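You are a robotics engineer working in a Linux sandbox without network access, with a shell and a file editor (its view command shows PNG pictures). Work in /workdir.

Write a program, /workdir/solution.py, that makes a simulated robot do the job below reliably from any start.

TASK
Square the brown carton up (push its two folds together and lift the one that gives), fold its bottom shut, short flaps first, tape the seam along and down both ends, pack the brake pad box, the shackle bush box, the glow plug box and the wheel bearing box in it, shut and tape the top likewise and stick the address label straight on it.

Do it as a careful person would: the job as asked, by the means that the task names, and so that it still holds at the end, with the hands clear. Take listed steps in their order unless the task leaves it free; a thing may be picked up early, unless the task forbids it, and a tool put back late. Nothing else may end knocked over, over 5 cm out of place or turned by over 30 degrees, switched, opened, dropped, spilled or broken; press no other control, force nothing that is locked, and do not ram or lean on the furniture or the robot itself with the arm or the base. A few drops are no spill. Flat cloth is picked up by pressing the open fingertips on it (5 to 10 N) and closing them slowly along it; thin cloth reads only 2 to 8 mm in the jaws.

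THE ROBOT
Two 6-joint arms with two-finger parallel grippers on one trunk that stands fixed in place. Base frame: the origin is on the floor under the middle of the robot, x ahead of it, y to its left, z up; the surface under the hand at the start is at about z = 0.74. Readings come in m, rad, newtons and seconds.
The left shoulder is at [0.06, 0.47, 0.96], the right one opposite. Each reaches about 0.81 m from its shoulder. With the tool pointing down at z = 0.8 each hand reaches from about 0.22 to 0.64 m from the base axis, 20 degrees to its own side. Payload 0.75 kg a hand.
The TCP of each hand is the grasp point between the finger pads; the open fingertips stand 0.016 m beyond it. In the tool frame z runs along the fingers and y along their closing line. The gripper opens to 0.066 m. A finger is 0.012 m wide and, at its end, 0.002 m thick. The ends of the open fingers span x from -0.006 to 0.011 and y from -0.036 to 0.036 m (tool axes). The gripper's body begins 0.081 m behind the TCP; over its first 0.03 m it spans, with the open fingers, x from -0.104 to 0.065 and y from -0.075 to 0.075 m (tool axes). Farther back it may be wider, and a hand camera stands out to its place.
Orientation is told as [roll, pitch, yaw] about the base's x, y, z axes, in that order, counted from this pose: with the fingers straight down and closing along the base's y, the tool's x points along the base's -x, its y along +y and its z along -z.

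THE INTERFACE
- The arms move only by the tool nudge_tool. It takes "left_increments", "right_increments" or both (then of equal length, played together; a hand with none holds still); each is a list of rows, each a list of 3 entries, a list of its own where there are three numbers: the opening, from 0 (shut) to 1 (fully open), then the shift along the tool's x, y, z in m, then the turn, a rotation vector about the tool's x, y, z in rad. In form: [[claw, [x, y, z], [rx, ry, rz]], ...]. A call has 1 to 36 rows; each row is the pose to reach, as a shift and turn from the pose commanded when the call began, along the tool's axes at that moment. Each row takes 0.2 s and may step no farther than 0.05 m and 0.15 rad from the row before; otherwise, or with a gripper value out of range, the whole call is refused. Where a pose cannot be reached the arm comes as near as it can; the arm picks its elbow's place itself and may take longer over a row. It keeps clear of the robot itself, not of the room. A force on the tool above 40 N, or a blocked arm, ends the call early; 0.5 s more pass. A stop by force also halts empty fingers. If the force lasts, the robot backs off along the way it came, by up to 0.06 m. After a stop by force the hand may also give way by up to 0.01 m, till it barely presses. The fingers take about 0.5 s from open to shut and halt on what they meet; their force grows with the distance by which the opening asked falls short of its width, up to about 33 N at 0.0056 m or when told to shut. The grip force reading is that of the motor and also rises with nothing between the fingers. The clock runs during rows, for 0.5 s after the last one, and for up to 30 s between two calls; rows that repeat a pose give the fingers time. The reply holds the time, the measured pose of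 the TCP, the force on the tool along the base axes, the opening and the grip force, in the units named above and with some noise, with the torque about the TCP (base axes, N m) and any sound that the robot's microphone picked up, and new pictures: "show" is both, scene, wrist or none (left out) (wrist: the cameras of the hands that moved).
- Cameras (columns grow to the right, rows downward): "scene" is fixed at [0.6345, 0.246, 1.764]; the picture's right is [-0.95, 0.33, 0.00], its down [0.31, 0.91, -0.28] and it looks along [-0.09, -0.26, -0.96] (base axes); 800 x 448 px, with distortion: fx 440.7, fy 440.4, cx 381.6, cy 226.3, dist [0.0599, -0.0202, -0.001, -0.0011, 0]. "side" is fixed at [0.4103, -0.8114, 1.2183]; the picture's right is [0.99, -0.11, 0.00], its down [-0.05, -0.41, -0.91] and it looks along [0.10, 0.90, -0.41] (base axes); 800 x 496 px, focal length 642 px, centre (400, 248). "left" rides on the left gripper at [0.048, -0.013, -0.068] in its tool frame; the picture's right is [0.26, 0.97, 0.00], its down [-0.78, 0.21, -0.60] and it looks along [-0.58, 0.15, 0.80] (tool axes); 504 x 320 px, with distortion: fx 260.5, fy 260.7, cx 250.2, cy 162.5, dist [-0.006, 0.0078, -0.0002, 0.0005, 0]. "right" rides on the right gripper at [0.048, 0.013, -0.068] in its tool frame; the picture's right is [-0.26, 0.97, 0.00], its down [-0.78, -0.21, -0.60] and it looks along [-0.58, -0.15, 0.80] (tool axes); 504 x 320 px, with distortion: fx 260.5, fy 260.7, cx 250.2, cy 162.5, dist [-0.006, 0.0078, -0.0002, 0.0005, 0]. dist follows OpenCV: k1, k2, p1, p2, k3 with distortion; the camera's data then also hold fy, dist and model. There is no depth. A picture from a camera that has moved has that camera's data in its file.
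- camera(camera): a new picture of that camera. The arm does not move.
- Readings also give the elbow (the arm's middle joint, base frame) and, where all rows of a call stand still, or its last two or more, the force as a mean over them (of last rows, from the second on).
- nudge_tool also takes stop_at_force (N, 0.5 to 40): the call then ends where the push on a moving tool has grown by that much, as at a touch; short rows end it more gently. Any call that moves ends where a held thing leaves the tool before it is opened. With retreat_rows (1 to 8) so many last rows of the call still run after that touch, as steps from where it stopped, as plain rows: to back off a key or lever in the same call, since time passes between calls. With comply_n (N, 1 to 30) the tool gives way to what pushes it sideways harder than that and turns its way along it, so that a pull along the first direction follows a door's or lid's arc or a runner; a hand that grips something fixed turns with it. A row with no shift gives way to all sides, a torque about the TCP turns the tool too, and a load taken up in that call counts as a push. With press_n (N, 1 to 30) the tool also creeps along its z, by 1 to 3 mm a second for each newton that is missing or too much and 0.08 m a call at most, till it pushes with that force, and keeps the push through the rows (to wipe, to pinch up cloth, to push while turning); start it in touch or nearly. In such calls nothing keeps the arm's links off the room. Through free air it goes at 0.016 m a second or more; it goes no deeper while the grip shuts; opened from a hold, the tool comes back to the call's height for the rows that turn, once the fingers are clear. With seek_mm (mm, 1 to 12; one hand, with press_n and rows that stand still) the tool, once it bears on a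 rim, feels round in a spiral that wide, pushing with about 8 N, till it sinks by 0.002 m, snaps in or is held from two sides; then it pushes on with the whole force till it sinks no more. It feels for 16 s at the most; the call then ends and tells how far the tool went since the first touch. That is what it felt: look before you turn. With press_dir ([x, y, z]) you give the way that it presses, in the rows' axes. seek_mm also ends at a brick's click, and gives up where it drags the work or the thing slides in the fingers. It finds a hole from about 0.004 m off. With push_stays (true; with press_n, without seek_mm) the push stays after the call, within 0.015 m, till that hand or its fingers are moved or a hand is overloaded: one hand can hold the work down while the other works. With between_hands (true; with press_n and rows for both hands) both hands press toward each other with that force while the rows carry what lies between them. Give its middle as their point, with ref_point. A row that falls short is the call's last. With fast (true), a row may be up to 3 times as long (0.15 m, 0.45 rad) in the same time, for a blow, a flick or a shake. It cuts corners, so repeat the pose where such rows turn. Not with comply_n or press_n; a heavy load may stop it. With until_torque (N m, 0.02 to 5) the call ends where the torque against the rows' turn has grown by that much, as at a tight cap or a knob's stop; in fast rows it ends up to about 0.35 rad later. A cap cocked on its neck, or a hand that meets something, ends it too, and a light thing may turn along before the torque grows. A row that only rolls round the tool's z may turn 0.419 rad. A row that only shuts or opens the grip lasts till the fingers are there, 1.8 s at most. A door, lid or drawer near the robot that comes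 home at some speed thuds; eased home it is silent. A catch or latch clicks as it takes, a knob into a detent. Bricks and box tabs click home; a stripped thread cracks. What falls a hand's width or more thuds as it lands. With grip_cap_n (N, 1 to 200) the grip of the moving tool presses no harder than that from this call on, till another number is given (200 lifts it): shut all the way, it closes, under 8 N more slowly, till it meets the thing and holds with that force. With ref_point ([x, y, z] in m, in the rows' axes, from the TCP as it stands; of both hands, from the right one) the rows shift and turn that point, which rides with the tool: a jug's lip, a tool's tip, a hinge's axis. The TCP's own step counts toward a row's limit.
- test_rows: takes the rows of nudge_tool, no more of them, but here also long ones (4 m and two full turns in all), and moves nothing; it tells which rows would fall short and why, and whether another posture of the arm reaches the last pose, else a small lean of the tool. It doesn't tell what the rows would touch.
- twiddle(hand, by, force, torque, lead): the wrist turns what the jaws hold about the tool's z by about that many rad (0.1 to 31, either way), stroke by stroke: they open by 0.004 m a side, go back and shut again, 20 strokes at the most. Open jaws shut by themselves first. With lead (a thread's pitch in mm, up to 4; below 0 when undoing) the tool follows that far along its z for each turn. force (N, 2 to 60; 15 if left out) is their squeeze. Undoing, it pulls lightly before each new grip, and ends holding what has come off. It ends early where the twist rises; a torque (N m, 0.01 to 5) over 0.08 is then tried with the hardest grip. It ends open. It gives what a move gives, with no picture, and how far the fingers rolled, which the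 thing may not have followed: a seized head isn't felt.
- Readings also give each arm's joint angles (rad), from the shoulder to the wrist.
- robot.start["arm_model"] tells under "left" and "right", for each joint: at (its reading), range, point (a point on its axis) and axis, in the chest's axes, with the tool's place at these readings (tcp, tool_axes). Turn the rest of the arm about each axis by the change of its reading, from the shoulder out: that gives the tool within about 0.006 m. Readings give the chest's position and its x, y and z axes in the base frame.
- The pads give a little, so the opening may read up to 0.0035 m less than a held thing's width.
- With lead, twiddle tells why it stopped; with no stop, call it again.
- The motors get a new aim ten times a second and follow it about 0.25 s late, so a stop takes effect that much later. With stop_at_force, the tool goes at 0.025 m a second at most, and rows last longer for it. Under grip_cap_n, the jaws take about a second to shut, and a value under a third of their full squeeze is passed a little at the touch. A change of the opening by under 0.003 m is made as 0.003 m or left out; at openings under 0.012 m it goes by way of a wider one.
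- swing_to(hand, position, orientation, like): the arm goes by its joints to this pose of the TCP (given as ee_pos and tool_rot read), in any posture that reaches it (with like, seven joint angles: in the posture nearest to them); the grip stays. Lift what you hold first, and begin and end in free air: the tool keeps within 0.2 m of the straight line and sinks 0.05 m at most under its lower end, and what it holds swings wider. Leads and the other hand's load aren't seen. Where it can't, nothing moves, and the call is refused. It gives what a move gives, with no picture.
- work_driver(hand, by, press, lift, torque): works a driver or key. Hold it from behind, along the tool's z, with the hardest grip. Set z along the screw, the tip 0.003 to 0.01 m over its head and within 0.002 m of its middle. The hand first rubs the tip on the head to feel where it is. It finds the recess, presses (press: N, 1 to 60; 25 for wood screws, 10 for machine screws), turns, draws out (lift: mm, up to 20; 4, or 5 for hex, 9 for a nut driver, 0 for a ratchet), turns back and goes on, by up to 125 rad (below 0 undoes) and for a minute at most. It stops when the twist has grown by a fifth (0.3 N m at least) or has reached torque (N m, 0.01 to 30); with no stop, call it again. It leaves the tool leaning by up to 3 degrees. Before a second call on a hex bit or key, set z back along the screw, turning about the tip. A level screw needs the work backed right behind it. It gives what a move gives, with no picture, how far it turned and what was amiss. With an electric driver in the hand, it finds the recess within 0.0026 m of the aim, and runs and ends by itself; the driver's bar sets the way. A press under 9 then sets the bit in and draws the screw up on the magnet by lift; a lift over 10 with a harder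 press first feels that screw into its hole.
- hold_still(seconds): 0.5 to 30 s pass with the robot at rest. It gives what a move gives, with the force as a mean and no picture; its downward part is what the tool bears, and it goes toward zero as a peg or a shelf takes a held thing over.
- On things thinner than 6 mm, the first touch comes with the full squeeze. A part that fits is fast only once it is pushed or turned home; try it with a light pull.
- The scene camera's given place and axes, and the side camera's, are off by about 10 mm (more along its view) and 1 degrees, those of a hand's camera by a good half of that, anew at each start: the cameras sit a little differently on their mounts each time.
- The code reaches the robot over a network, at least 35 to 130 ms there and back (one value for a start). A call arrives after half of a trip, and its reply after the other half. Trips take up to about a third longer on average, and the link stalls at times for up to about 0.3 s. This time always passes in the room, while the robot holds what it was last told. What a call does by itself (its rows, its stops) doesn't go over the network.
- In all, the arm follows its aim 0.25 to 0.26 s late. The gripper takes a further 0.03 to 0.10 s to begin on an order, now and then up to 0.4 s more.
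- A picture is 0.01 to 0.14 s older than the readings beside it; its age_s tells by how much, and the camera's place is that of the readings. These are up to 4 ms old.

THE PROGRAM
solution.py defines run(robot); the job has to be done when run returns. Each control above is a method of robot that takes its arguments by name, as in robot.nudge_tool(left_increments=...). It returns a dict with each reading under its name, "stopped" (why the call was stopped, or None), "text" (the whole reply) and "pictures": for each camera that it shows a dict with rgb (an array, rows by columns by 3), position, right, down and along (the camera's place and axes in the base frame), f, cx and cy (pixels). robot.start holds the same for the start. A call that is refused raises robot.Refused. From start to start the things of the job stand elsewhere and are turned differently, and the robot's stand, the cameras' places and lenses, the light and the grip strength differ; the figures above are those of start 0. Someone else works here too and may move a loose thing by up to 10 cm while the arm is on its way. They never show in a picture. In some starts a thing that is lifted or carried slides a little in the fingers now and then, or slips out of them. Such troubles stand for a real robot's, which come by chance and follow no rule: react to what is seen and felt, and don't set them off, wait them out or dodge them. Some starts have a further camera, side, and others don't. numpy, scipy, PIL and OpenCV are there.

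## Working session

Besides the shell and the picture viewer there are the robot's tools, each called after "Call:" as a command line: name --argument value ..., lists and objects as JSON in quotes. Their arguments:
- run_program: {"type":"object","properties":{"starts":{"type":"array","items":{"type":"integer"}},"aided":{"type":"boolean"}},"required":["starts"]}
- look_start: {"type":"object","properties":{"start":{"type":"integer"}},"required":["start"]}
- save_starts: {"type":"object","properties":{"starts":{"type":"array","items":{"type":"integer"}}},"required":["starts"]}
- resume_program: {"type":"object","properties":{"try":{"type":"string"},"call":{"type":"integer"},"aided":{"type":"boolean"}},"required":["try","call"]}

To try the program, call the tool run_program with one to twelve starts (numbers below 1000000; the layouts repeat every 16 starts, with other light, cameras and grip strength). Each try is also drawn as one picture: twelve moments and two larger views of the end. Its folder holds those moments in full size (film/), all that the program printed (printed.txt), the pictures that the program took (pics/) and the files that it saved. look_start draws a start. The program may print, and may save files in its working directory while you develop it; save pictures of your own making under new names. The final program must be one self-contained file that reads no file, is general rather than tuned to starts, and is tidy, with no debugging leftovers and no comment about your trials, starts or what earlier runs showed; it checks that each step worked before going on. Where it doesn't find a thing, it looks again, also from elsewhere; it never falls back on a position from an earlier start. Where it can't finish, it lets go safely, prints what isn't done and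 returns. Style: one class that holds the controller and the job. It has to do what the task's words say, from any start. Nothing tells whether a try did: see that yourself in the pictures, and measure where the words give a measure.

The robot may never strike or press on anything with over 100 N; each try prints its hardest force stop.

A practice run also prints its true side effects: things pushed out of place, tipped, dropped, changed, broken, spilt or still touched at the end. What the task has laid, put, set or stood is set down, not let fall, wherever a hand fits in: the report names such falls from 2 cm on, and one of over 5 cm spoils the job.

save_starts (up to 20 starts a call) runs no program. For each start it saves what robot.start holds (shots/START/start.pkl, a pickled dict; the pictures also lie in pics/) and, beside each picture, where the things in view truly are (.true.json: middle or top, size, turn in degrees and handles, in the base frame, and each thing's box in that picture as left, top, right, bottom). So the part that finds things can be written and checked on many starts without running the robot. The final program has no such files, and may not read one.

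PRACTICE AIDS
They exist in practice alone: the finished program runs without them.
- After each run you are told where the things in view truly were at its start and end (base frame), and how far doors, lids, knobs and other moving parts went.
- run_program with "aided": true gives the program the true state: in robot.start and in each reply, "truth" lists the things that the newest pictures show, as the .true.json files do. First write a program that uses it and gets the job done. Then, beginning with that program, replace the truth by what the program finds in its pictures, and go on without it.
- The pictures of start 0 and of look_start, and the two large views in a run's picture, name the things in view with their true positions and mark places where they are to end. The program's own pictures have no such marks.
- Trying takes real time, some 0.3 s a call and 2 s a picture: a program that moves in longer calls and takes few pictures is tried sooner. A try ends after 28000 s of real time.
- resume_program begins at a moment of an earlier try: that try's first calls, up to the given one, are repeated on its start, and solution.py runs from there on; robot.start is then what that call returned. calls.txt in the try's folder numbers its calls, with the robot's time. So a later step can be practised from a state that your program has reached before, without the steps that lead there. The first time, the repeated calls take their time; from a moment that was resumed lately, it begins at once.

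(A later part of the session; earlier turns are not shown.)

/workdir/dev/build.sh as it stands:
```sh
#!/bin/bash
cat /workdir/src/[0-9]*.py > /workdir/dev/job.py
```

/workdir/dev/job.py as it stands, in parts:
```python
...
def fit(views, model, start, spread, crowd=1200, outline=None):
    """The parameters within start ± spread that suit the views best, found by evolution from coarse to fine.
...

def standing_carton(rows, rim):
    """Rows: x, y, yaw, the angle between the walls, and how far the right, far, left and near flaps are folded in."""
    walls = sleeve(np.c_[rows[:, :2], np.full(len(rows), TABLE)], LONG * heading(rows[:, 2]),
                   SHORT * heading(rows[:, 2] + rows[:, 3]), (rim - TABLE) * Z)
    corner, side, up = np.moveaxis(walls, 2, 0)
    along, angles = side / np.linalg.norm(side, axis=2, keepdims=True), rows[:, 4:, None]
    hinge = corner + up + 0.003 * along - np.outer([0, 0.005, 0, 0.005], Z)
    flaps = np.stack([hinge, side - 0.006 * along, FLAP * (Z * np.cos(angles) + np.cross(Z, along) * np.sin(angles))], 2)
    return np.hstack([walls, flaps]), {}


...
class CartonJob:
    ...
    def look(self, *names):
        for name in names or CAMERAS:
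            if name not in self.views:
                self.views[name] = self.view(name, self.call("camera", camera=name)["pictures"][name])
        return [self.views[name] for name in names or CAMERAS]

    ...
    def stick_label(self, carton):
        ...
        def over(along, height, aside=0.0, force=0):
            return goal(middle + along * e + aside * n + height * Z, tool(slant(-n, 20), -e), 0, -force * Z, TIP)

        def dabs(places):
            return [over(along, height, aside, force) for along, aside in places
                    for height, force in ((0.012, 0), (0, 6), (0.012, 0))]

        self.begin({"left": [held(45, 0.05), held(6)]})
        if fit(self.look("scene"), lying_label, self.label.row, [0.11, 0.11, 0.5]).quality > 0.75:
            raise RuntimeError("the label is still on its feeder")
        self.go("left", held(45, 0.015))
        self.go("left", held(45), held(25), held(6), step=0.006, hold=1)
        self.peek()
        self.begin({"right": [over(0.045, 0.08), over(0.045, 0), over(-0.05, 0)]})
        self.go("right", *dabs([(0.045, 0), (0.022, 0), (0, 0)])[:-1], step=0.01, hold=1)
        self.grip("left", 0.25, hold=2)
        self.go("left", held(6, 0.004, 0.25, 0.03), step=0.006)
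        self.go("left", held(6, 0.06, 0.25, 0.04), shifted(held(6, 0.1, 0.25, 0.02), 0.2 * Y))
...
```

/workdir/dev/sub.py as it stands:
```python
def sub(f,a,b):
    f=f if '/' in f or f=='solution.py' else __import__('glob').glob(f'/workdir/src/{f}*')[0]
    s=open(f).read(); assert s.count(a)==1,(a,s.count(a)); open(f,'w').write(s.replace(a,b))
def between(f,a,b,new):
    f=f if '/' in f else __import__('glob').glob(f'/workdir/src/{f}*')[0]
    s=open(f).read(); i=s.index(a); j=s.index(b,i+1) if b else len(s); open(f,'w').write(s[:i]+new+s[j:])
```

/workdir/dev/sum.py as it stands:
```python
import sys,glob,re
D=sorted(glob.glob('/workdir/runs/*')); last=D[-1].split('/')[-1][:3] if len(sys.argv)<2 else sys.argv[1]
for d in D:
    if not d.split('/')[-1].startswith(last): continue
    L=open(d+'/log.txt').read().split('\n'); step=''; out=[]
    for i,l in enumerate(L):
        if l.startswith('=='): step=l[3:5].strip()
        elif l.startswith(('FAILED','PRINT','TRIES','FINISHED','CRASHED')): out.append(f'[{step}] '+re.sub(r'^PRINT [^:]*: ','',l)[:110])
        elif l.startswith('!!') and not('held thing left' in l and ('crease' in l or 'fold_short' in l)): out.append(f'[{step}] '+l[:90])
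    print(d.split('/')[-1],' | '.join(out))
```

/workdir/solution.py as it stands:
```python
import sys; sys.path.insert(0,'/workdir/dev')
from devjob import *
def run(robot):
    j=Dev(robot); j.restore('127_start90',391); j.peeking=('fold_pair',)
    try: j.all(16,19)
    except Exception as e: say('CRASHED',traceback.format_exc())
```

```bash
cd /workdir; python3 dev/sum.py; grep "carton \[\|~tape\|stick_label ly\|is_label\|hold_flaps\|find_carton" runs/129_start90/log.txt | sed 's/ t[0-9]* / /; s/\([^0-9]\)0\./\1./g; s/ o\.0[0-9][0-9]//g; s/ up \[[^]]*\]//; s/standing_carton//' | cut -c1-130
```

```text
129_start90 [18] FINISHED 500
   ~ find_carton  3 [ .39  -.142] -15 q.89 err -2 0 .3 shear 88/92 flaps -53/-53 84/87 -52/-53 86/88
     carton [ .392 -.142  .792] long [-.97  .26  .  ] shear 92.0 bb=90 fb=90 lb=90 bt=90 ft=90 lt=90 rt=90 res .001
   ~ find_carton  3 [ .39  -.142] -15 q.75 err -2 0 .2 shear 88/92 flaps 39/39 84/88 39/39 -10/88
   ~ find_carton  3 [ .39  -.143] -15 q.79 err -2 -1 .3 shear 88/92 flaps 40/39 85/88 40/39 86/88
431 hold_flaps l:[.366,-.135,.943] e[-1,0,-2] F[-4,12,-1]
432 hold_flaps l:[.364,-.137,.857] e[-2,-2,1] F[2,-4,21]
   ~ find_carton  3 [ .389 -.143] -15 q.76 err -3 -1 .2 shear 88/92 flaps 86/90 83/90 76/90 -15/90
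   ~tape [.7, .6, .7, .7, .7, .7, .7, .6, .6, .6, .7] views [.8, .6, .7, .8, .3, .8]
   ~tape [nan, nan] views [nan, nan, nan, nan, nan, nan]
   ~tape [.5, .6] views [nan, nan, .6, .5, nan, .6]
   ~ find_carton  3 [ .389 -.143] -15 q.76 err -3 -1 -.5 shear 88/92 flaps 86/90 83/90 77/90 -15/90
   ~ stick_label lying_label 1 [.427 .235] -4 q.71 err 14 349 11.7 z.933 w.09
   ~ find_carton  3 [ .389 -.143] -16 q.76 err -2 -1 -.5 shear 89/92 flaps 89/90 82/90 90/90 -15/90
   ~ is_labelled stuck_label 3 [ .398 -.108] -16 q.95 err -3 -0 -.2 z.845 w.98
     carton [ .391 -.142  .792] long [-.97  .26  .  ] shear 92.0 fb=90 bt=90 ft=90 lt=90 rt=90 res .001
```

```bash
cd /workdir; python3 - <<'E'
import sys; sys.path.insert(0,'dev')
from sub import *
sub('80','''        if fit(self.look("scene"), lying_label, self.label.row, [0.11, 0.11, 0.5]).quality > 0.75:
''','''        left_behind = fit(self.look("scene"), lying_label, self.label.row, [0.11, 0.11, 0.5])
        if left_behind.quality > 0.7 and left_behind.shares["white"] > 0.6:
''')
E
bash dev/build.sh; cp dev/sol_all.py solution.py; cat solution.py
```

```text
import sys; sys.path.insert(0,'/workdir/dev')
from devjob import *
def run(robot):
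    j=Dev(robot); j.peeking=()
    try: j.all()
    except Exception as e: say('CRASHED',traceback.format_exc())
```

Call:
run_program --starts '[92,93,94,95,86,100,103,98]' --aided true

```text
start 92: the program ran to its end; ended at 1933 s after 885 calls; force stops 0; side effects: none; picture: runs/130_start92/film.png
truly, at the start (base frame, m): brown carton middle [0.455, -0.025, 0.742], turned -90.0 degrees; brake pad box middle [0.33, 0.177, 0.759], turned -94.0 degrees; brown carton inside top [0.41, -0.025, 0.818], turned -90.0 degrees; shackle bush box middle [0.678, 0.224, 0.76], turned 68.0 degrees; glow plug box middle [0.415, 0.177, 0.752], turned -91.0 degrees; wheel bearing box middle [0.542, 0.268, 0.751], turned 94.0 degrees; address label middle [0.39, 0.317, 0.815], turned -90.0 degrees; brown carton front bottom flap middle [0.366, -0.025, 0.742], turned to 0.0 degrees (shut 90.0, open 0.0); brown carton left bottom flap middle [0.37, 0.01, 0.748], turned to 0.0 degrees (shut 90.0, open 0.0); brown carton back bottom flap middle [0.366, -0.175, 0.751], turned to 0.0 degrees (shut 90.0, open 0.0); brown carton left wall middle [0.455, 0.01, 0.748], turned to 2.0 degrees (shut 90.0, open 0.0); brown carton back wall middle [0.455, -0.175, 0.751], turned to 178.0 degrees (shut 90.0, open 0.0); label feeder middle [0.416, 0.317, 0.777], turned -90.0 degrees; brown carton left top flap middle [0.54, 0.01, 0.748], turned to 0.0 degrees (shut 90.0, open 0.0); brown carton front top flap middle [0.544, -0.025, 0.742], turned to 0.0 degrees (shut 90.0, open 0.0); brown carton back top flap middle [0.544, -0.175, 0.751], turned to 0.0 degrees (shut 90.0, open 0.0)
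truly, at the end (base frame, m): brown carton middle [0.369, -0.218, 0.792], turned 165.0 degrees; address label middle [0.39, 0.317, 0.815], turned -90.0 degrees; brown carton front top flap middle [0.379, -0.181, 0.843], turned to 90.2 degrees (shut 90.0, open 0.0); red tape gun middle [0.458, -0.385, 0.769], turned -1.0 degrees; brown carton back top flap middle [0.397, -0.106, 0.843], turned to 90.3 degrees (shut 90.0, open 0.0); seventeen millimetre socket middle [0.317, -0.479, 0.76], turned -90.0 degrees; brown carton left top flap middle [0.459, -0.164, 0.839], turned to 90.0 degrees (shut 90.0, open 0.0); brown carton right top flap middle [0.317, -0.124, 0.839], turned to 90.0 degrees (shut 90.0, open 0.0); fifteen millimetre socket middle [0.317, -0.535, 0.76], turned -90.0 degrees; brown carton back wall middle [0.408, -0.07, 0.792], turned to 90.9 degrees (shut 90.0, open 0.0); label feeder middle [0.416, 0.317, 0.777], turned -90.0 degrees; nineteen millimetre socket middle [0.317, -0.591, 0.761], turned -90.0 degrees; brown carton left wall middle [0.496, -0.174, 0.792], turned to 89.1 degrees (shut 90.0, open 0.0); brown carton right wall middle [0.28, -0.114, 0.792], turned to 89.1 degrees (shut 90.0, open 0.0); thirteen millimetre socket middle [0.317, -0.647, 0.759], turned -90.0 degrees; call-out tray middle [0.502, -0.627, 0.76], turned -90.0 degrees
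truly, parts that move: brown carton front bottom flap turns from 90 (shut) to 0 (open) degrees: 0 at the start, 0 to 90.3 on the way, 90 at the end; brown carton left bottom flap turns from 90 (shut) to 0 (open) degrees: 0 at the start, 0 to 160.4 on the way, 89.7 at the end; brown carton back bottom flap turns from 90 (shut) to 0 (open) degrees: 0 at the start, -2 to 90.3 on the way, 90 at the end; brown carton left wall turns from 90 (shut) to 0 (open) degrees: 2 at the start, 2 to 135 on the way, 89.1 at the end; brown carton back wall turns from 90 (shut) to 0 (open) degrees: 178 at the start, 45 to 178 on the way, 90.9 at the end; brown carton left top flap turns from 90 (shut) to 0 (open) degrees: 0 at the start, 0 to 155.7 on the way, 90 at the end; brown carton front top flap turns from 90 (shut) to 0 (open) degrees: 0 at the start, -103.3 to 90.3 on the way, 90.2 at the end; brown carton back top flap turns from 90 (shut) to 0 (open) degrees: 0 at the start, -103 to 90.3 on the way, 90.3 at the end

start 93: the program ran to its end; ended at 1255 s after 625 calls; force stops 0; side effects: none; picture: runs/130_start93/film.png
truly, at the start (base frame, m): brown carton middle [0.384, -0.106, 0.742], turned -81.0 degrees; brake pad box middle [0.354, 0.115, 0.759], turned 11.0 degrees; brown carton inside top [0.34, -0.112, 0.818], turned -81.0 degrees; shackle bush box middle [0.56, 0.237, 0.76], turned -19.0 degrees; glow plug box middle [0.675, 0.184, 0.752], turned -95.0 degrees; wheel bearing box middle [0.476, 0.106, 0.751], turned -146.0 degrees; address label middle [0.328, 0.272, 0.815], turned -111.0 degrees; brown carton left bottom flap middle [0.295, -0.084, 0.748], turned to 0.0 degrees (shut 90.0, open 0.0); brown carton left wall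 middle [0.379, -0.071, 0.748], turned to 2.0 degrees (shut 90.0, open 0.0); brown carton front bottom flap middle [0.296, -0.119, 0.742], turned to 0.0 degrees (shut 90.0, open 0.0); label feeder middle [0.352, 0.262, 0.777], turned -111.0 degrees; brown carton left top flap middle [0.463, -0.058, 0.748], turned to 0.0 degrees (shut 90.0, open 0.0); brown carton front top flap middle [0.472, -0.092, 0.742], turned to 0.0 degrees (shut 90.0, open 0.0); brown carton back bottom flap middle [0.319, -0.267, 0.751], turned to 0.0 degrees (shut 90.0, open 0.0); brown carton back wall middle [0.407, -0.254, 0.751], turned to 178.0 degrees (shut 90.0, open 0.0); brown carton right bottom flap middle [0.328, -0.301, 0.744], turned to -0.0 degrees (shut 90.0, open 0.0)
truly, at the end (base frame, m): brown carton middle [0.363, -0.213, 0.792], turned 164.0 degrees; address label middle [0.328, 0.272, 0.815], turned -111.0 degrees; red tape gun middle [0.519, -0.429, 0.827], turned 179.0 degrees; brown carton front top flap middle [0.373, -0.177, 0.843], turned to 90.1 degrees (shut 90.0, open 0.0); label feeder middle [0.352, 0.262, 0.777], turned -111.0 degrees; brown carton back top flap middle [0.394, -0.102, 0.843], turned to 90.3 degrees (shut 90.0, open 0.0); seventeen millimetre socket middle [0.317, -0.529, 0.76], turned -90.0 degrees; brown carton right top flap middle [0.313, -0.119, 0.839], turned to 90.0 degrees (shut 90.0, open 0.0); brown carton back wall middle [0.405, -0.066, 0.792], turned to 90.1 degrees (shut 90.0, open 0.0); brown carton left top flap middle [0.454, -0.16, 0.839], turned to 90.0 degrees (shut 90.0, open 0.0); fifteen millimetre socket middle [0.317, -0.585, 0.76], turned -90.0 degrees; brown carton right wall middle [0.276, -0.109, 0.792],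 turned to 89.9 degrees (shut 90.0, open 0.0); brown carton left wall middle [0.491, -0.17, 0.792], turned to 89.9 degrees (shut 90.0, open 0.0); nineteen millimetre socket middle [0.317, -0.641, 0.761], turned -90.0 degrees; brown carton front bottom flap middle [0.373, -0.177, 0.742], turned to 90.0 degrees (shut 90.0, open 0.0)
truly, parts that move: brown carton left bottom flap turns from 90 (shut) to 0 (open) degrees: 0 at the start, 0 to 151.9 on the way, 89.7 at the end; brown carton left wall turns from 90 (shut) to 0 (open) degrees: 2 at the start, 2 to 135 on the way, 89.9 at the end; brown carton front bottom flap turns from 90 (shut) to 0 (open) degrees: 0 at the start, 0 to 90.4 on the way, 90 at the end; brown carton left top flap turns from 90 (shut) to 0 (open) degrees: 0 at the start, 0 to 159 on the way, 90 at the end; brown carton front top flap turns from 90 (shut) to 0 (open) degrees: 0 at the start, -103.6 to 90.3 on the way, 90.1 at the end; brown carton back bottom flap turns from 90 (shut) to 0 (open) degrees: 0 at the start, -1.2 to 90.4 on the way, 90 at the end; brown carton back wall turns from 90 (shut) to 0 (open) degrees: 178 at the start, 45 to 178 on the way, 90.1 at the end; brown carton right bottom flap turns from 90 (shut) to 0 (open) degrees: -0 at the start, -0 to 159.8 on the way, 89.7 at the end

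start 94: the program ran to its end; ended at 1104 s after 548 calls; force stops 0; side effects: none; picture: runs/130_start94/film.png
truly, at the start (base frame, m): brown carton middle [0.47, -0.059, 0.742], turned -86.0 degrees; brake pad box middle [0.408, 0.119, 0.759], turned -162.0 degrees; brown carton inside top [0.425, -0.062, 0.818], turned -86.0 degrees; shackle bush box middle [0.544, 0.29, 0.76], turned 110.0 degrees; glow plug box middle [0.61, 0.189, 0.752], turned 166.0 degrees; wheel bearing box middle [0.556, 0.106, 0.751], turned -83.0 degrees; address label middle [0.362, 0.27, 0.815], turned -79.0 degrees; label feeder middle [0.388, 0.276, 0.777], turned -79.0 degrees; brown carton left bottom flap middle [0.383, -0.029, 0.748], turned to 0.0 degrees (shut 90.0, open 0.0); brown carton front bottom flap middle [0.381, -0.064, 0.742], turned to 0.0 degrees (shut 90.0, open 0.0); brown carton back bottom flap middle [0.391, -0.214, 0.751], turned to 0.0 degrees (shut 90.0, open 0.0); brown carton left wall middle [0.467, -0.024, 0.748], turned to 2.0 degrees (shut 90.0, open 0.0); brown carton right bottom flap middle [0.397, -0.249, 0.744], turned to -0.0 degrees (shut 90.0, open 0.0); brown carton back wall middle [0.479, -0.208, 0.751], turned to 178.0 degrees (shut 90.0, open 0.0); brown carton left top flap middle [0.552, -0.018, 0.748], turned to 0.0 degrees (shut 90.0, open 0.0); brown carton right wall middle [0.481, -0.244, 0.744], turned to 2.0 degrees (shut 90.0, open 0.0)
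truly, at the end (base frame, m): brown carton middle [0.372, -0.218, 0.792], turned 164.0 degrees; address label middle [0.396, -0.111, 0.845], turned -106.0 degrees; brown carton front top flap middle [0.383, -0.181, 0.843], turned to 90.2 degrees (shut 90.0, open 0.0); brown carton back top flap middle [0.398, -0.106, 0.843], turned to 90.3 degrees (shut 90.0, open 0.0); label feeder middle [0.388, 0.276, 0.777], turned -79.0 degrees; red tape gun middle [0.464, -0.442, 0.769], turned -6.0 degrees; brown carton left top flap middle [0.461, -0.165, 0.839], turned to 90.0 degrees (shut 90.0, open 0.0); brown carton right top flap middle [0.32, -0.122, 0.839], turned to 90.0 degrees (shut 90.0, open 0.0); brown carton back wall middle [0.409, -0.069, 0.792], turned to 92.4 degrees (shut 90.0, open 0.0); seventeen millimetre socket middle [0.317, -0.529, 0.76], turned -90.0 degrees; fifteen millimetre socket middle [0.317, -0.585, 0.76], turned -90.0 degrees; brown carton left wall middle [0.498, -0.174, 0.792], turned to 87.6 degrees (shut 90.0, open 0.0); brown carton right wall middle [0.283, -0.113, 0.792], turned to 87.6 degrees (shut 90.0, open 0.0); nineteen millimetre socket middle [0.317, -0.641, 0.761], turned -90.0 degrees; brown carton front bottom flap middle [0.383, -0.181, 0.742], turned to 90.0 degrees (shut 90.0, open 0.0)
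truly, parts that move: brown carton left bottom flap turns from 90 (shut) to 0 (open) degrees: 0 at the start, 0 to 154.5 on the way, 89.7 at the end; brown carton front bottom flap turns from 90 (shut) to 0 (open) degrees: 0 at the start, 0 to 90.3 on the way, 90 at the end; brown carton back bottom flap turns from 90 (shut) to 0 (open) degrees: 0 at the start, -2 to 90.3 on the way, 90 at the end; brown carton left wall turns from 90 (shut) to 0 (open) degrees: 2 at the start, 2 to 135 on the way, 87.6 at the end; brown carton right bottom flap turns from 90 (shut) to 0 (open) degrees: -0 at the start, -0 to 164.8 on the way, 89.7 at the end; brown carton back wall turns from 90 (shut) to 0 (open) degrees: 178 at the start, 45 to 178 on the way, 92.4 at the end; brown carton left top flap turns from 90 (shut) to 0 (open) degrees: 0 at the start, -1.5 to 163.5 on the way, 90 at the end; brown carton right wall turns from 90 (shut) to 0 (open) degrees: 2 at the start, 2 to 135 on the way, 87.6 at the end

start 95: the program ran to its end; ended at 822 s after 415 calls; force stops 0; side effects: none; picture: runs/130_start95/film.png
truly, at the start (base frame, m): brown carton middle [0.405, -0.125, 0.742], turned -90.0 degrees; brake pad box middle [0.296, 0.049, 0.759], turned 74.0 degrees; brown carton inside top [0.36, -0.125, 0.818], turned -90.0 degrees; shackle bush box middle [0.527, 0.168, 0.76], turned -37.0 degrees; glow plug box middle [0.577, 0.08, 0.752], turned -12.0 degrees; wheel bearing box middle [0.436, 0.042, 0.751], turned -44.0 degrees; address label middle [0.34, 0.217, 0.815], turned -90.0 degrees; brown carton left wall middle [0.405, -0.09, 0.748], turned to 2.0 degrees (shut 90.0, open 0.0); brown carton front bottom flap middle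 [0.316, -0.125, 0.742], turned to 0.0 degrees (shut 90.0, open 0.0); brown carton left bottom flap middle [0.32, -0.09, 0.748], turned to 0.0 degrees (shut 90.0, open 0.0); brown carton back wall middle [0.405, -0.275, 0.751], turned to 178.0 degrees (shut 90.0, open 0.0); brown carton back bottom flap middle [0.316, -0.275, 0.751], turned to 0.0 degrees (shut 90.0, open 0.0); brown carton left top flap middle [0.49, -0.09, 0.748], turned to 0.0 degrees (shut 90.0, open 0.0); brown carton front top flap middle [0.494, -0.125, 0.742], turned to 0.0 degrees (shut 90.0, open 0.0); brown carton back top flap middle [0.494, -0.275, 0.751], turned to 0.0 degrees (shut 90.0, open 0.0); label feeder middle [0.366, 0.217, 0.777], turned -90.0 degrees
truly, at the end (base frame, m): brown carton middle [0.372, -0.212, 0.792], turned 164.0 degrees; brake pad box middle [0.366, -0.13, 0.765], turned 74.0 degrees; shackle bush box middle [0.419, -0.146, 0.766], turned 75.0 degrees; glow plug box middle [0.392, -0.137, 0.796], turned -108.0 degrees; wheel bearing box middle [0.392, -0.138, 0.819], turned -16.0 degrees; address label middle [0.34, 0.217, 0.815], turned -90.0 degrees; brown carton front top flap middle [0.363, -0.241, 0.866], turned to -52.3 degrees (shut 90.0, open 0.0); brown carton back top flap middle [0.413, -0.064, 0.881], turned to -0.2 degrees (shut 90.0, open 0.0); label feeder middle [0.366, 0.217, 0.777], turned -90.0 degrees; brown carton right top flap middle [0.285, -0.107, 0.877], turned to -0.0 degrees (shut 90.0, open 0.0); red tape gun middle [0.406, -0.48, 0.769], turned 4.0 degrees; brown carton left top flap middle [0.5, -0.169, 0.877], turned to -0.0 degrees (shut 90.0, open 0.0); brown carton back wall middle [0.413, -0.064, 0.792], turned to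 90.7 degrees (shut 90.0, open 0.0); seventeen millimetre socket middle [0.267, -0.579, 0.76], turned -90.0 degrees; brown carton right wall middle [0.285, -0.107, 0.792], turned to 89.3 degrees (shut 90.0, open 0.0); brown carton left wall middle [0.5, -0.169, 0.792], turned to 89.3 degrees (shut 90.0, open 0.0)
truly, parts that move: brown carton left wall turns from 90 (shut) to 0 (open) degrees: 2 at the start, 2 to 135 on the way, 89.3 at the end; brown carton front bottom flap turns from 90 (shut) to 0 (open) degrees: 0 at the start, -0.2 to 90.3 on the way, 90 at the end; brown carton left bottom flap turns from 90 (shut) to 0 (open) degrees: 0 at the start, 0 to 153.9 on the way, 89.7 at the end; brown carton back wall turns from 90 (shut) to 0 (open) degrees: 178 at the start, 45 to 178 on the way, 90.7 at the end; brown carton back bottom flap turns from 90 (shut) to 0 (open) degrees: 0 at the start, -2.9 to 90.4 on the way, 90 at the end; brown carton left top flap turns from 90 (shut) to 0 (open) degrees: 0 at the start, 0 to 0 on the way, -0 at the end; brown carton front top flap turns from 90 (shut) to 0 (open) degrees: 0 at the start, -102.2 to 2.1 on the way, -52.3 at the end; brown carton back top flap turns from 90 (shut) to 0 (open) degrees: 0 at the start, -105.6 to 8.6 on the way, -0.2 at the end

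start 86: the program ran to its end; ended at 1039 s after 496 calls; force stops 0; side effects: none; picture: runs/130_start86/film.png
truly, at the start (base frame, m): brown carton middle [0.344, -0.082, 0.742], turned -79.0 degrees; brake pad box middle [0.355, 0.109, 0.759], turned -88.0 degrees; brown carton inside top [0.3, -0.09, 0.818], turned -79.0 degrees; shackle bush box middle [0.519, 0.257, 0.76], turned 124.0 degrees; glow plug box middle [0.548, 0.129, 0.752], turned 42.0 degrees; wheel bearing box middle [0.438, 0.112, 0.751], turned -83.0 degrees; address label middle [0.335, 0.249, 0.815], turned -62.0 degrees; label feeder middle [0.358, 0.261, 0.777], turned -62.0 degrees; brown carton back wall middle [0.372, -0.229, 0.751], turned to 178.0 degrees (shut 90.0, open 0.0); brown carton back top flap middle [0.46, -0.212, 0.751], turned to 0.0 degrees (shut 90.0, open 0.0); brown carton front top flap middle [0.431, -0.065, 0.742], turned to 0.0 degrees (shut 90.0, open 0.0); brown carton left wall middle [0.337, -0.047, 0.748], turned to 2.0 degrees (shut 90.0, open 0.0); brown carton left top flap middle [0.42, -0.031, 0.748], turned to 0.0 degrees (shut 90.0, open 0.0); brown carton right wall middle [0.379, -0.263, 0.744], turned to 2.0 degrees (shut 90.0, open 0.0); brown carton back bottom flap middle [0.285, -0.246, 0.751], turned to 0.0 degrees (shut 90.0, open 0.0); brown carton front bottom flap middle [0.256, -0.099, 0.742], turned to 0.0 degrees (shut 90.0, open 0.0)
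truly, at the end (base frame, m): brown carton middle [0.373, -0.214, 0.792], turned 165.0 degrees; address label middle [0.398, -0.105, 0.845], turned -105.0 degrees; brown carton front top flap middle [0.383, -0.177, 0.843], turned to 90.1 degrees (shut 90.0, open 0.0); red tape gun middle [0.408, -0.438, 0.769], turned -7.0 degrees; label feeder middle [0.358, 0.261, 0.777], turned -62.0 degrees; brown carton back top flap middle [0.4, -0.101, 0.843], turned to 90.3 degrees (shut 90.0, open 0.0); brown carton right top flap middle [0.321, -0.119, 0.839], turned to 90.0 degrees (shut 90.0, open 0.0); brown carton left top flap middle [0.462, -0.159, 0.839], turned to 90.0 degrees (shut 90.0, open 0.0); brown carton back wall middle [0.41, -0.064, 0.792], turned to 91.5 degrees (shut 90.0, open 0.0); seventeen millimetre socket middle [0.267, -0.529, 0.76], turned -90.0 degrees; fifteen millimetre socket middle [0.267, -0.585, 0.76], turned -90.0 degrees; brown carton right wall middle [0.284, -0.11, 0.792], turned to 88.5 degrees (shut 90.0, open 0.0); brown carton left wall middle [0.5, -0.168, 0.792], turned to 88.5 degrees (shut 90.0, open 0.0); brown carton front bottom flap middle [0.383, -0.177, 0.742], turned to 90.0 degrees (shut 90.0, open 0.0); nineteen millimetre socket middle [0.267, -0.641, 0.761], turned -90.0 degrees
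truly, parts that move: brown carton back wall turns from 90 (shut) to 0 (open) degrees: 178 at the start, 45 to 178 on the way, 91.5 at the end; brown carton back top flap turns from 90 (shut) to 0 (open) degrees: 0 at the start, -104.4 to 90.3 on the way, 90.3 at the end; brown carton front top flap turns from 90 (shut) to 0 (open) degrees: 0 at the start, -102.8 to 90.3 on the way, 90.1 at the end; brown carton left wall turns from 90 (shut) to 0 (open) degrees: 2 at the start, 2 to 135 on the way, 88.5 at the end; brown carton left top flap turns from 90 (shut) to 0 (open) degrees: 0 at the start, -1.5 to 157.3 on the way, 90 at the end; brown carton right wall turns from 90 (shut) to 0 (open) degrees: 2 at the start, 2 to 135 on the way, 88.5 at the end; brown carton back bottom flap turns from 90 (shut) to 0 (open) degrees: 0 at the start, -2.4 to 90.3 on the way, 90 at the end; brown carton front bottom flap turns from 90 (shut) to 0 (open) degrees: 0 at the start, 0 to 90.4 on the way, 90 at the end

start 100: the program ran to its end; ended at 1049 s after 559 calls; force stops 0; side effects: none; picture: runs/130_start100/film.png
truly, at the start (base frame, m): brown carton middle [0.402, -0.183, 0.742], turned -82.0 degrees; brake pad box middle [0.326, 0.013, 0.759], turned -175.0 degrees; brown carton inside top [0.358, -0.189, 0.818], turned -82.0 degrees; shackle bush box middle [0.609, -0.052, 0.76], turned -112.0 degrees; glow plug box middle [0.492, 0.014, 0.752], turned -80.0 degrees; wheel bearing box middle [0.518, 0.124, 0.751], turned -15.0 degrees; address label middle [0.339, 0.163, 0.815], turned -92.0 degrees; label feeder middle [0.365, 0.162, 0.777], turned -92.0 degrees; brown carton back wall middle [0.423, -0.331, 0.751], turned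 to 178.0 degrees (shut 90.0, open 0.0); brown carton right wall middle [0.428, -0.366, 0.744], turned to 2.0 degrees (shut 90.0, open 0.0); brown carton back bottom flap middle [0.336, -0.344, 0.751], turned to 0.0 degrees (shut 90.0, open 0.0); brown carton back top flap middle [0.511, -0.319, 0.751], turned to 0.0 degrees (shut 90.0, open 0.0); brown carton right bottom flap middle [0.344, -0.378, 0.744], turned to -0.0 degrees (shut 90.0, open 0.0); red tape gun middle [0.459, -0.531, 0.769], turned 2.0 degrees; brown carton left wall middle [0.397, -0.148, 0.748], turned to 2.0 degrees (shut 90.0, open 0.0); brown carton left bottom flap middle [0.313, -0.16, 0.748], turned to 0.0 degrees (shut 90.0, open 0.0)
truly, at the end (base frame, m): brown carton middle [0.37, -0.225, 0.792], turned 164.0 degrees; brake pad box middle [0.362, -0.146, 0.765], turned -105.0 degrees; shackle bush box middle [0.417, -0.156, 0.766], turned -105.0 degrees; glow plug box middle [0.388, -0.15, 0.796], turned -104.0 degrees; wheel bearing box middle [0.387, -0.156, 0.819], turned -102.0 degrees; address label middle [0.339, 0.163, 0.815], turned -92.0 degrees; brown carton front top flap middle [0.376, -0.202, 0.873], turned to 38.9 degrees (shut 90.0, open 0.0); red tape gun middle [0.469, -0.479, 0.789], turned 175.0 degrees; brown carton back top flap middle [0.4, -0.099, 0.873], turned to 39.2 degrees (shut 90.0, open 0.0); label feeder middle [0.365, 0.162, 0.777], turned -92.0 degrees; brown carton left top flap middle [0.458, -0.173, 0.84], turned to 89.2 degrees (shut 90.0, open 0.0); brown carton right top flap middle [0.318, -0.128, 0.84], turned to 88.5 degrees (shut 90.0, open 0.0); brown carton back wall middle [0.407, -0.076, 0.792], turned to 92.6 degrees (shut 90.0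, open 0.0); brown carton left wall middle [0.495, -0.182, 0.792], turned to 87.4 degrees (shut 90.0, open 0.0); seventeen millimetre socket middle [0.317, -0.629, 0.76], turned -90.0 degrees; brown carton right wall middle [0.281, -0.119, 0.792], turned to 87.4 degrees (shut 90.0, open 0.0)
truly, parts that move: brown carton back wall turns from 90 (shut) to 0 (open) degrees: 178 at the start, 45 to 178 on the way, 92.6 at the end; brown carton right wall turns from 90 (shut) to 0 (open) degrees: 2 at the start, 2 to 135 on the way, 87.4 at the end; brown carton back bottom flap turns from 90 (shut) to 0 (open) degrees: 0 at the start, -1.5 to 90.3 on the way, 90 at the end; brown carton back top flap turns from 90 (shut) to 0 (open) degrees: 0 at the start, -104.8 to 90.3 on the way, 39.2 at the end; brown carton right bottom flap turns from 90 (shut) to 0 (open) degrees: -0 at the start, -0 to 164.7 on the way, 89.7 at the end; brown carton left wall turns from 90 (shut) to 0 (open) degrees: 2 at the start, 2 to 135 on the way, 87.4 at the end; brown carton left bottom flap turns from 90 (shut) to 0 (open) degrees: 0 at the start, 0 to 161.6 on the way, 89.7 at the end; brown carton front bottom flap turns from 90 (shut) to 0 (open) degrees: 0 at the start, 0 to 90.3 on the way, 90 at the end

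start 103: the program ran to its end; ended at 1261 s after 656 calls; force stops 1, the hardest at 58 N; side effects: none; picture: runs/130_start103/film.png
truly, at the start (base frame, m): brown carton middle [0.496, -0.006, 0.742], turned -101.0 degrees; brake pad box middle [0.371, 0.172, 0.759], turned -77.0 degrees; brown carton inside top [0.453, 0.002, 0.818], turned -101.0 degrees; shackle bush box middle [0.588, 0.324, 0.76], turned -97.0 degrees; glow plug box middle [0.359, 0.32, 0.752], turned 81.0 degrees; wheel bearing box middle [0.529, 0.172, 0.751], turned -86.0 degrees; address label middle [0.44, 0.314, 0.815], turned -88.0 degrees; label feeder middle [0.466, 0.315, 0.777], turned -88.0 degrees; brown carton back bottom flap middle [0.381, -0.137, 0.751], turned to 0.0 degrees (shut 90.0, open 0.0); brown carton front bottom flap middle [0.409, 0.01, 0.742], turned to 0.0 degrees (shut 90.0, open 0.0); brown carton left bottom flap middle [0.419, 0.044, 0.748], turned to 0.0 degrees (shut 90.0, open 0.0); brown carton right bottom flap middle [0.379, -0.172, 0.744], turned to -0.0 degrees (shut 90.0, open 0.0); brown carton left wall middle [0.503, 0.028, 0.748], turned to 2.0 degrees (shut 90.0, open 0.0); brown carton back wall middle [0.469, -0.154, 0.751], turned to 178.0 degrees (shut 90.0, open 0.0); brown carton left top flap middle [0.586, 0.013, 0.748], turned to 0.0 degrees (shut 90.0, open 0.0); brown carton back top flap middle [0.556, -0.17, 0.751], turned to 0.0 degrees (shut 90.0, open 0.0)
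truly, at the end (base frame, m): brown carton middle [0.386, -0.213, 0.792], turned 165.0 degrees; address label middle [0.394, 0.311, 0.791], turned -88.0 degrees; brown carton front top flap middle [0.396, -0.176, 0.843], turned to 90.2 degrees (shut 90.0, open 0.0); seventeen millimetre socket middle [0.367, -0.479, 0.76], turned -90.0 degrees; brown carton back top flap middle [0.414, -0.101, 0.843], turned to 90.3 degrees (shut 90.0, open 0.0); fifteen millimetre socket middle [0.367, -0.535, 0.76], turned -90.0 degrees; red tape gun middle [0.507, -0.38, 0.769], turned 0.0 degrees; brown carton right top flap middle [0.334, -0.119, 0.839], turned to 90.2 degrees (shut 90.0, open 0.0); brown carton left top flap middle [0.476, -0.158, 0.839], turned to 90.2 degrees (shut 90.0, open 0.0); brown carton back wall middle [0.424, -0.064, 0.792], turned to 90.8 degrees (shut 90.0, open 0.0); label feeder middle [0.466, 0.315, 0.777], turned -88.0 degrees; nineteen millimetre socket middle [0.367, -0.591, 0.761], turned -90.0 degrees; brown carton right wall middle [0.297, -0.109, 0.792], turned to 89.2 degrees (shut 90.0, open 0.0); brown carton left wall middle [0.513, -0.167, 0.792], turned to 89.2 degrees (shut 90.0, open 0.0); thirteen millimetre socket middle [0.367, -0.647, 0.759], turned -90.0 degrees
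truly, parts that move: brown carton back bottom flap turns from 90 (shut) to 0 (open) degrees: 0 at the start, -2.7 to 90.3 on the way, 90 at the end; brown carton front bottom flap turns from 90 (shut) to 0 (open) degrees: 0 at the start, -0.2 to 90.3 on the way, 90 at the end; brown carton left bottom flap turns from 90 (shut) to 0 (open) degrees: 0 at the start, 0 to 154.5 on the way, 89.7 at the end; brown carton right bottom flap turns from 90 (shut) to 0 (open) degrees: -0 at the start, -0 to 165.9 on the way, 89.7 at the end; brown carton left wall turns from 90 (shut) to 0 (open) degrees: 2 at the start, 2 to 135 on the way, 89.2 at the end; brown carton back wall turns from 90 (shut) to 0 (open) degrees: 178 at the start, 45 to 178 on the way, 90.8 at the end; brown carton left top flap turns from 90 (shut) to 0 (open) degrees: 0 at the start, -1.1 to 159.7 on the way, 90.2 at the end; brown carton back top flap turns from 90 (shut) to 0 (open) degrees: 0 at the start, -104.4 to 90.3 on the way, 90.3 at the end

start 98: the program ran to its end; ended at 1255 s after 611 calls; force stops 0; side effects: none; picture: runs/130_start98/film.png
truly, at the start (base frame, m): brown carton middle [0.391, -0.096, 0.742], turned -75.0 degrees; brake pad box middle [0.354, 0.12, 0.759], turned 17.0 degrees; brown carton inside top [0.348, -0.108, 0.818], turned -75.0 degrees; shackle bush box middle [0.574, 0.117, 0.76], turned 49.0 degrees; glow plug box middle [0.703, 0.2, 0.752], turned 140.0 degrees; wheel bearing box middle [0.458, 0.099, 0.751], turned -80.0 degrees; address label middle [0.413, 0.263, 0.815], turned -80.0 degrees; label feeder middle [0.439, 0.267, 0.777], turned -80.0 degrees; brown carton left bottom flap middle [0.3, -0.084, 0.748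], turned to 0.0 degrees (shut 90.0, open 0.0); brown carton front bottom flap middle [0.305, -0.119, 0.742], turned to 0.0 degrees (shut 90.0, open 0.0); brown carton left wall middle [0.382, -0.062, 0.748], turned to 2.0 degrees (shut 90.0, open 0.0); brown carton left top flap middle [0.463, -0.039, 0.748], turned to 0.0 degrees (shut 90.0, open 0.0); brown carton back bottom flap middle [0.345, -0.264, 0.751], turned to 0.0 degrees (shut 90.0, open 0.0); brown carton back wall middle [0.43, -0.24, 0.751], turned to 178.0 degrees (shut 90.0, open 0.0); brown carton right bottom flap middle [0.358, -0.297, 0.744], turned to -0.0 degrees (shut 90.0, open 0.0); brown carton front top flap middle [0.476, -0.072, 0.742], turned to 0.0 degrees (shut 90.0, open 0.0)
truly, at the end (base frame, m): brown carton middle [0.373, -0.219, 0.792], turned 165.0 degrees; address label middle [0.401, -0.111, 0.845], turned -106.0 degrees; brown carton front top flap middle [0.383, -0.182, 0.843], turned to 90.0 degrees (shut 90.0, open 0.0); red tape gun middle [0.459, -0.433, 0.769], turned -1.0 degrees; label feeder middle [0.439, 0.267, 0.777], turned -80.0 degrees; brown carton back top flap middle [0.4, -0.107, 0.843], turned to 90.3 degrees (shut 90.0, open 0.0); brown carton left top flap middle [0.462, -0.165, 0.839], turned to 90.0 degrees (shut 90.0, open 0.0); seventeen millimetre socket middle [0.317, -0.529, 0.76], turned -90.0 degrees; brown carton right top flap middle [0.321, -0.124, 0.839], turned to 90.0 degrees (shut 90.0, open 0.0); brown carton back wall middle [0.41, -0.07, 0.792], turned to 91.6 degrees (shut 90.0, open 0.0); fifteen millimetre socket middle [0.317, -0.585, 0.76], turned -90.0 degrees; brown carton left wall middle [0.5, -0.174, 0.792], turned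 to 88.4 degrees (shut 90.0, open 0.0); brown carton right wall middle [0.284, -0.115, 0.792], turned to 88.4 degrees (shut 90.0, open 0.0); nineteen millimetre socket middle [0.317, -0.641, 0.761], turned -90.0 degrees; brown carton front bottom flap middle [0.383, -0.182, 0.742], turned to 90.0 degrees (shut 90.0, open 0.0)
truly, parts that move: brown carton left bottom flap turns from 90 (shut) to 0 (open) degrees: 0 at the start, 0 to 162.1 on the way, 89.7 at the end; brown carton front bottom flap turns from 90 (shut) to 0 (open) degrees: 0 at the start, 0 to 90.4 on the way, 90 at the end; brown carton left wall turns from 90 (shut) to 0 (open) degrees: 2 at the start, 2 to 135 on the way, 88.4 at the end; brown carton left top flap turns from 90 (shut) to 0 (open) degrees: 0 at the start, 0 to 160.9 on the way, 90 at the end; brown carton back bottom flap turns from 90 (shut) to 0 (open) degrees: 0 at the start, -2.5 to 90.3 on the way, 90 at the end; brown carton back wall turns from 90 (shut) to 0 (open) degrees: 178 at the start, 45 to 178 on the way, 91.6 at the end; brown carton right bottom flap turns from 90 (shut) to 0 (open) degrees: -0 at the start, -0 to 161.9 on the way, 89.7 at the end; brown carton front top flap turns from 90 (shut) to 0 (open) degrees: 0 at the start, -104.5 to 90.3 on the way, 90 at the end
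```

```bash
cd /workdir; python3 dev/sum.py; wc -l src/*.py; ls tries | tail -15
```

```text
130_start100 [12] !! 317 pick stopped in row 6 (right hand): the held thing left the tool; the commanded pos | [12] a move ended early: stopped in row 6 (right hand): the held thing left the tool; the commanded pose is now the | [12] TRIES 2 | [17] !! 434 measure_gun stopped in row 18 (right hand): the held thing left the tool; the comma | [17] a move ended early: stopped in row 18 (right hand): the held thing left the tool; the commanded pose is now th | [17] the tape gun is not to be seen | [17] the tape gun is not to be seen | [17] the tape gun is not to be seen | [17] TRIES 4 | [17] FAILED tape the top
130_start103 [10] the brake pad box is not in the jaws | [10] TRIES 2 | [12] !! 338 refused swing_to it found no way there; nothing moved | [12] it found no way there; nothing moved | [12] !! 341 set_down stopped in row 9 (left hand): the force on the tool passed its limit at 58 | [12] !! 364 refused swing_to it found no way there; nothing moved | [12] it found no way there; nothing moved | [12] !! 375 park None left hand out of reach, approached as far as the arm can: row 14 (row 14: | [12] TRIES 3 | [18] the label is not to be seen | [18] the label is not to be seen | [18] the label is not to be seen | [18] the label is not to be seen | [18] TRIES 4 | [18] FAILED stick the label on
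130_start86 [18] FINISHED 495
130_start92 [6] TRIES 4 | [11] the shackle bush box is not in the jaws | [11] the shackle bush box is not in the jaws | [11] TRIES 3 | [17] TRIES 4 | [17] FAILED tape the top
130_start93 [13] the wheel bearing box is not in the jaws | [13] TRIES 2 | [17] the tape has parted | [17] the tape has parted | [17] !! 567 measure_gun stopped in row 9 (right hand): the held thing left the tool; the comman | [17] a move ended early: stopped in row 9 (right hand): the held thing left the tool; the commanded pose is now the | [17] the tape gun is not to be seen | [17] TRIES 4 | [17] FAILED tape the top
130_start94 [13] the wheel bearing box is not in the jaws | [13] !! 377 pick stopped in row 7 (right hand): the held thing left the tool; the commanded pos | [13] a move ended early: stopped in row 7 (right hand): the held thing left the tool; the commanded pose is now the | [13] TRIES 3 | [18] FINISHED 547
130_start95 [12] the right hand cannot reach [0.35 0.02 0.96] | [12] the right hand cannot reach [0.35 0.02 0.96] | [12] TRIES 3 | [15] the right hand cannot go the way from [ 0.56 -0.18  0.97] | [15] the right hand cannot go the way from [ 0.56 -0.18  0.97] | [15] the right hand cannot go the way from [ 0.56 -0.18  0.97] | [15] the right hand cannot go the way from [ 0.56 -0.18  0.97] | [15] TRIES 4 | [15] FAILED fold the top's short flaps
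130_start98 [1] the fold did not give | [1] TRIES 2 | [12] !! 344 pick stopped in row 5 (left hand): the held thing left the tool; the commanded pose | [12] a move ended early: stopped in row 5 (left hand): the held thing left the tool; the commanded pose is now the  | [12] TRIES 2 | [17] the tape has parted | [17] TRIES 2 | [18] FINISHED 610
   75 src/00_head.py
  155 src/10_math.py
   57 src/15_shapes.py
  110 src/20_calib.py
  233 src/30_vision.py
  222 src/40_control.py
  143 src/50_find.py
  129 src/60_square.py
   75 src/62_flaps.py
  134 src/64_tape.py
   77 src/66_flip.py
  113 src/70_pack.py
   60 src/80_label.py
  136 src/90_job.py
 1719 totalls: cannot access 'tries': No such file or directory
```

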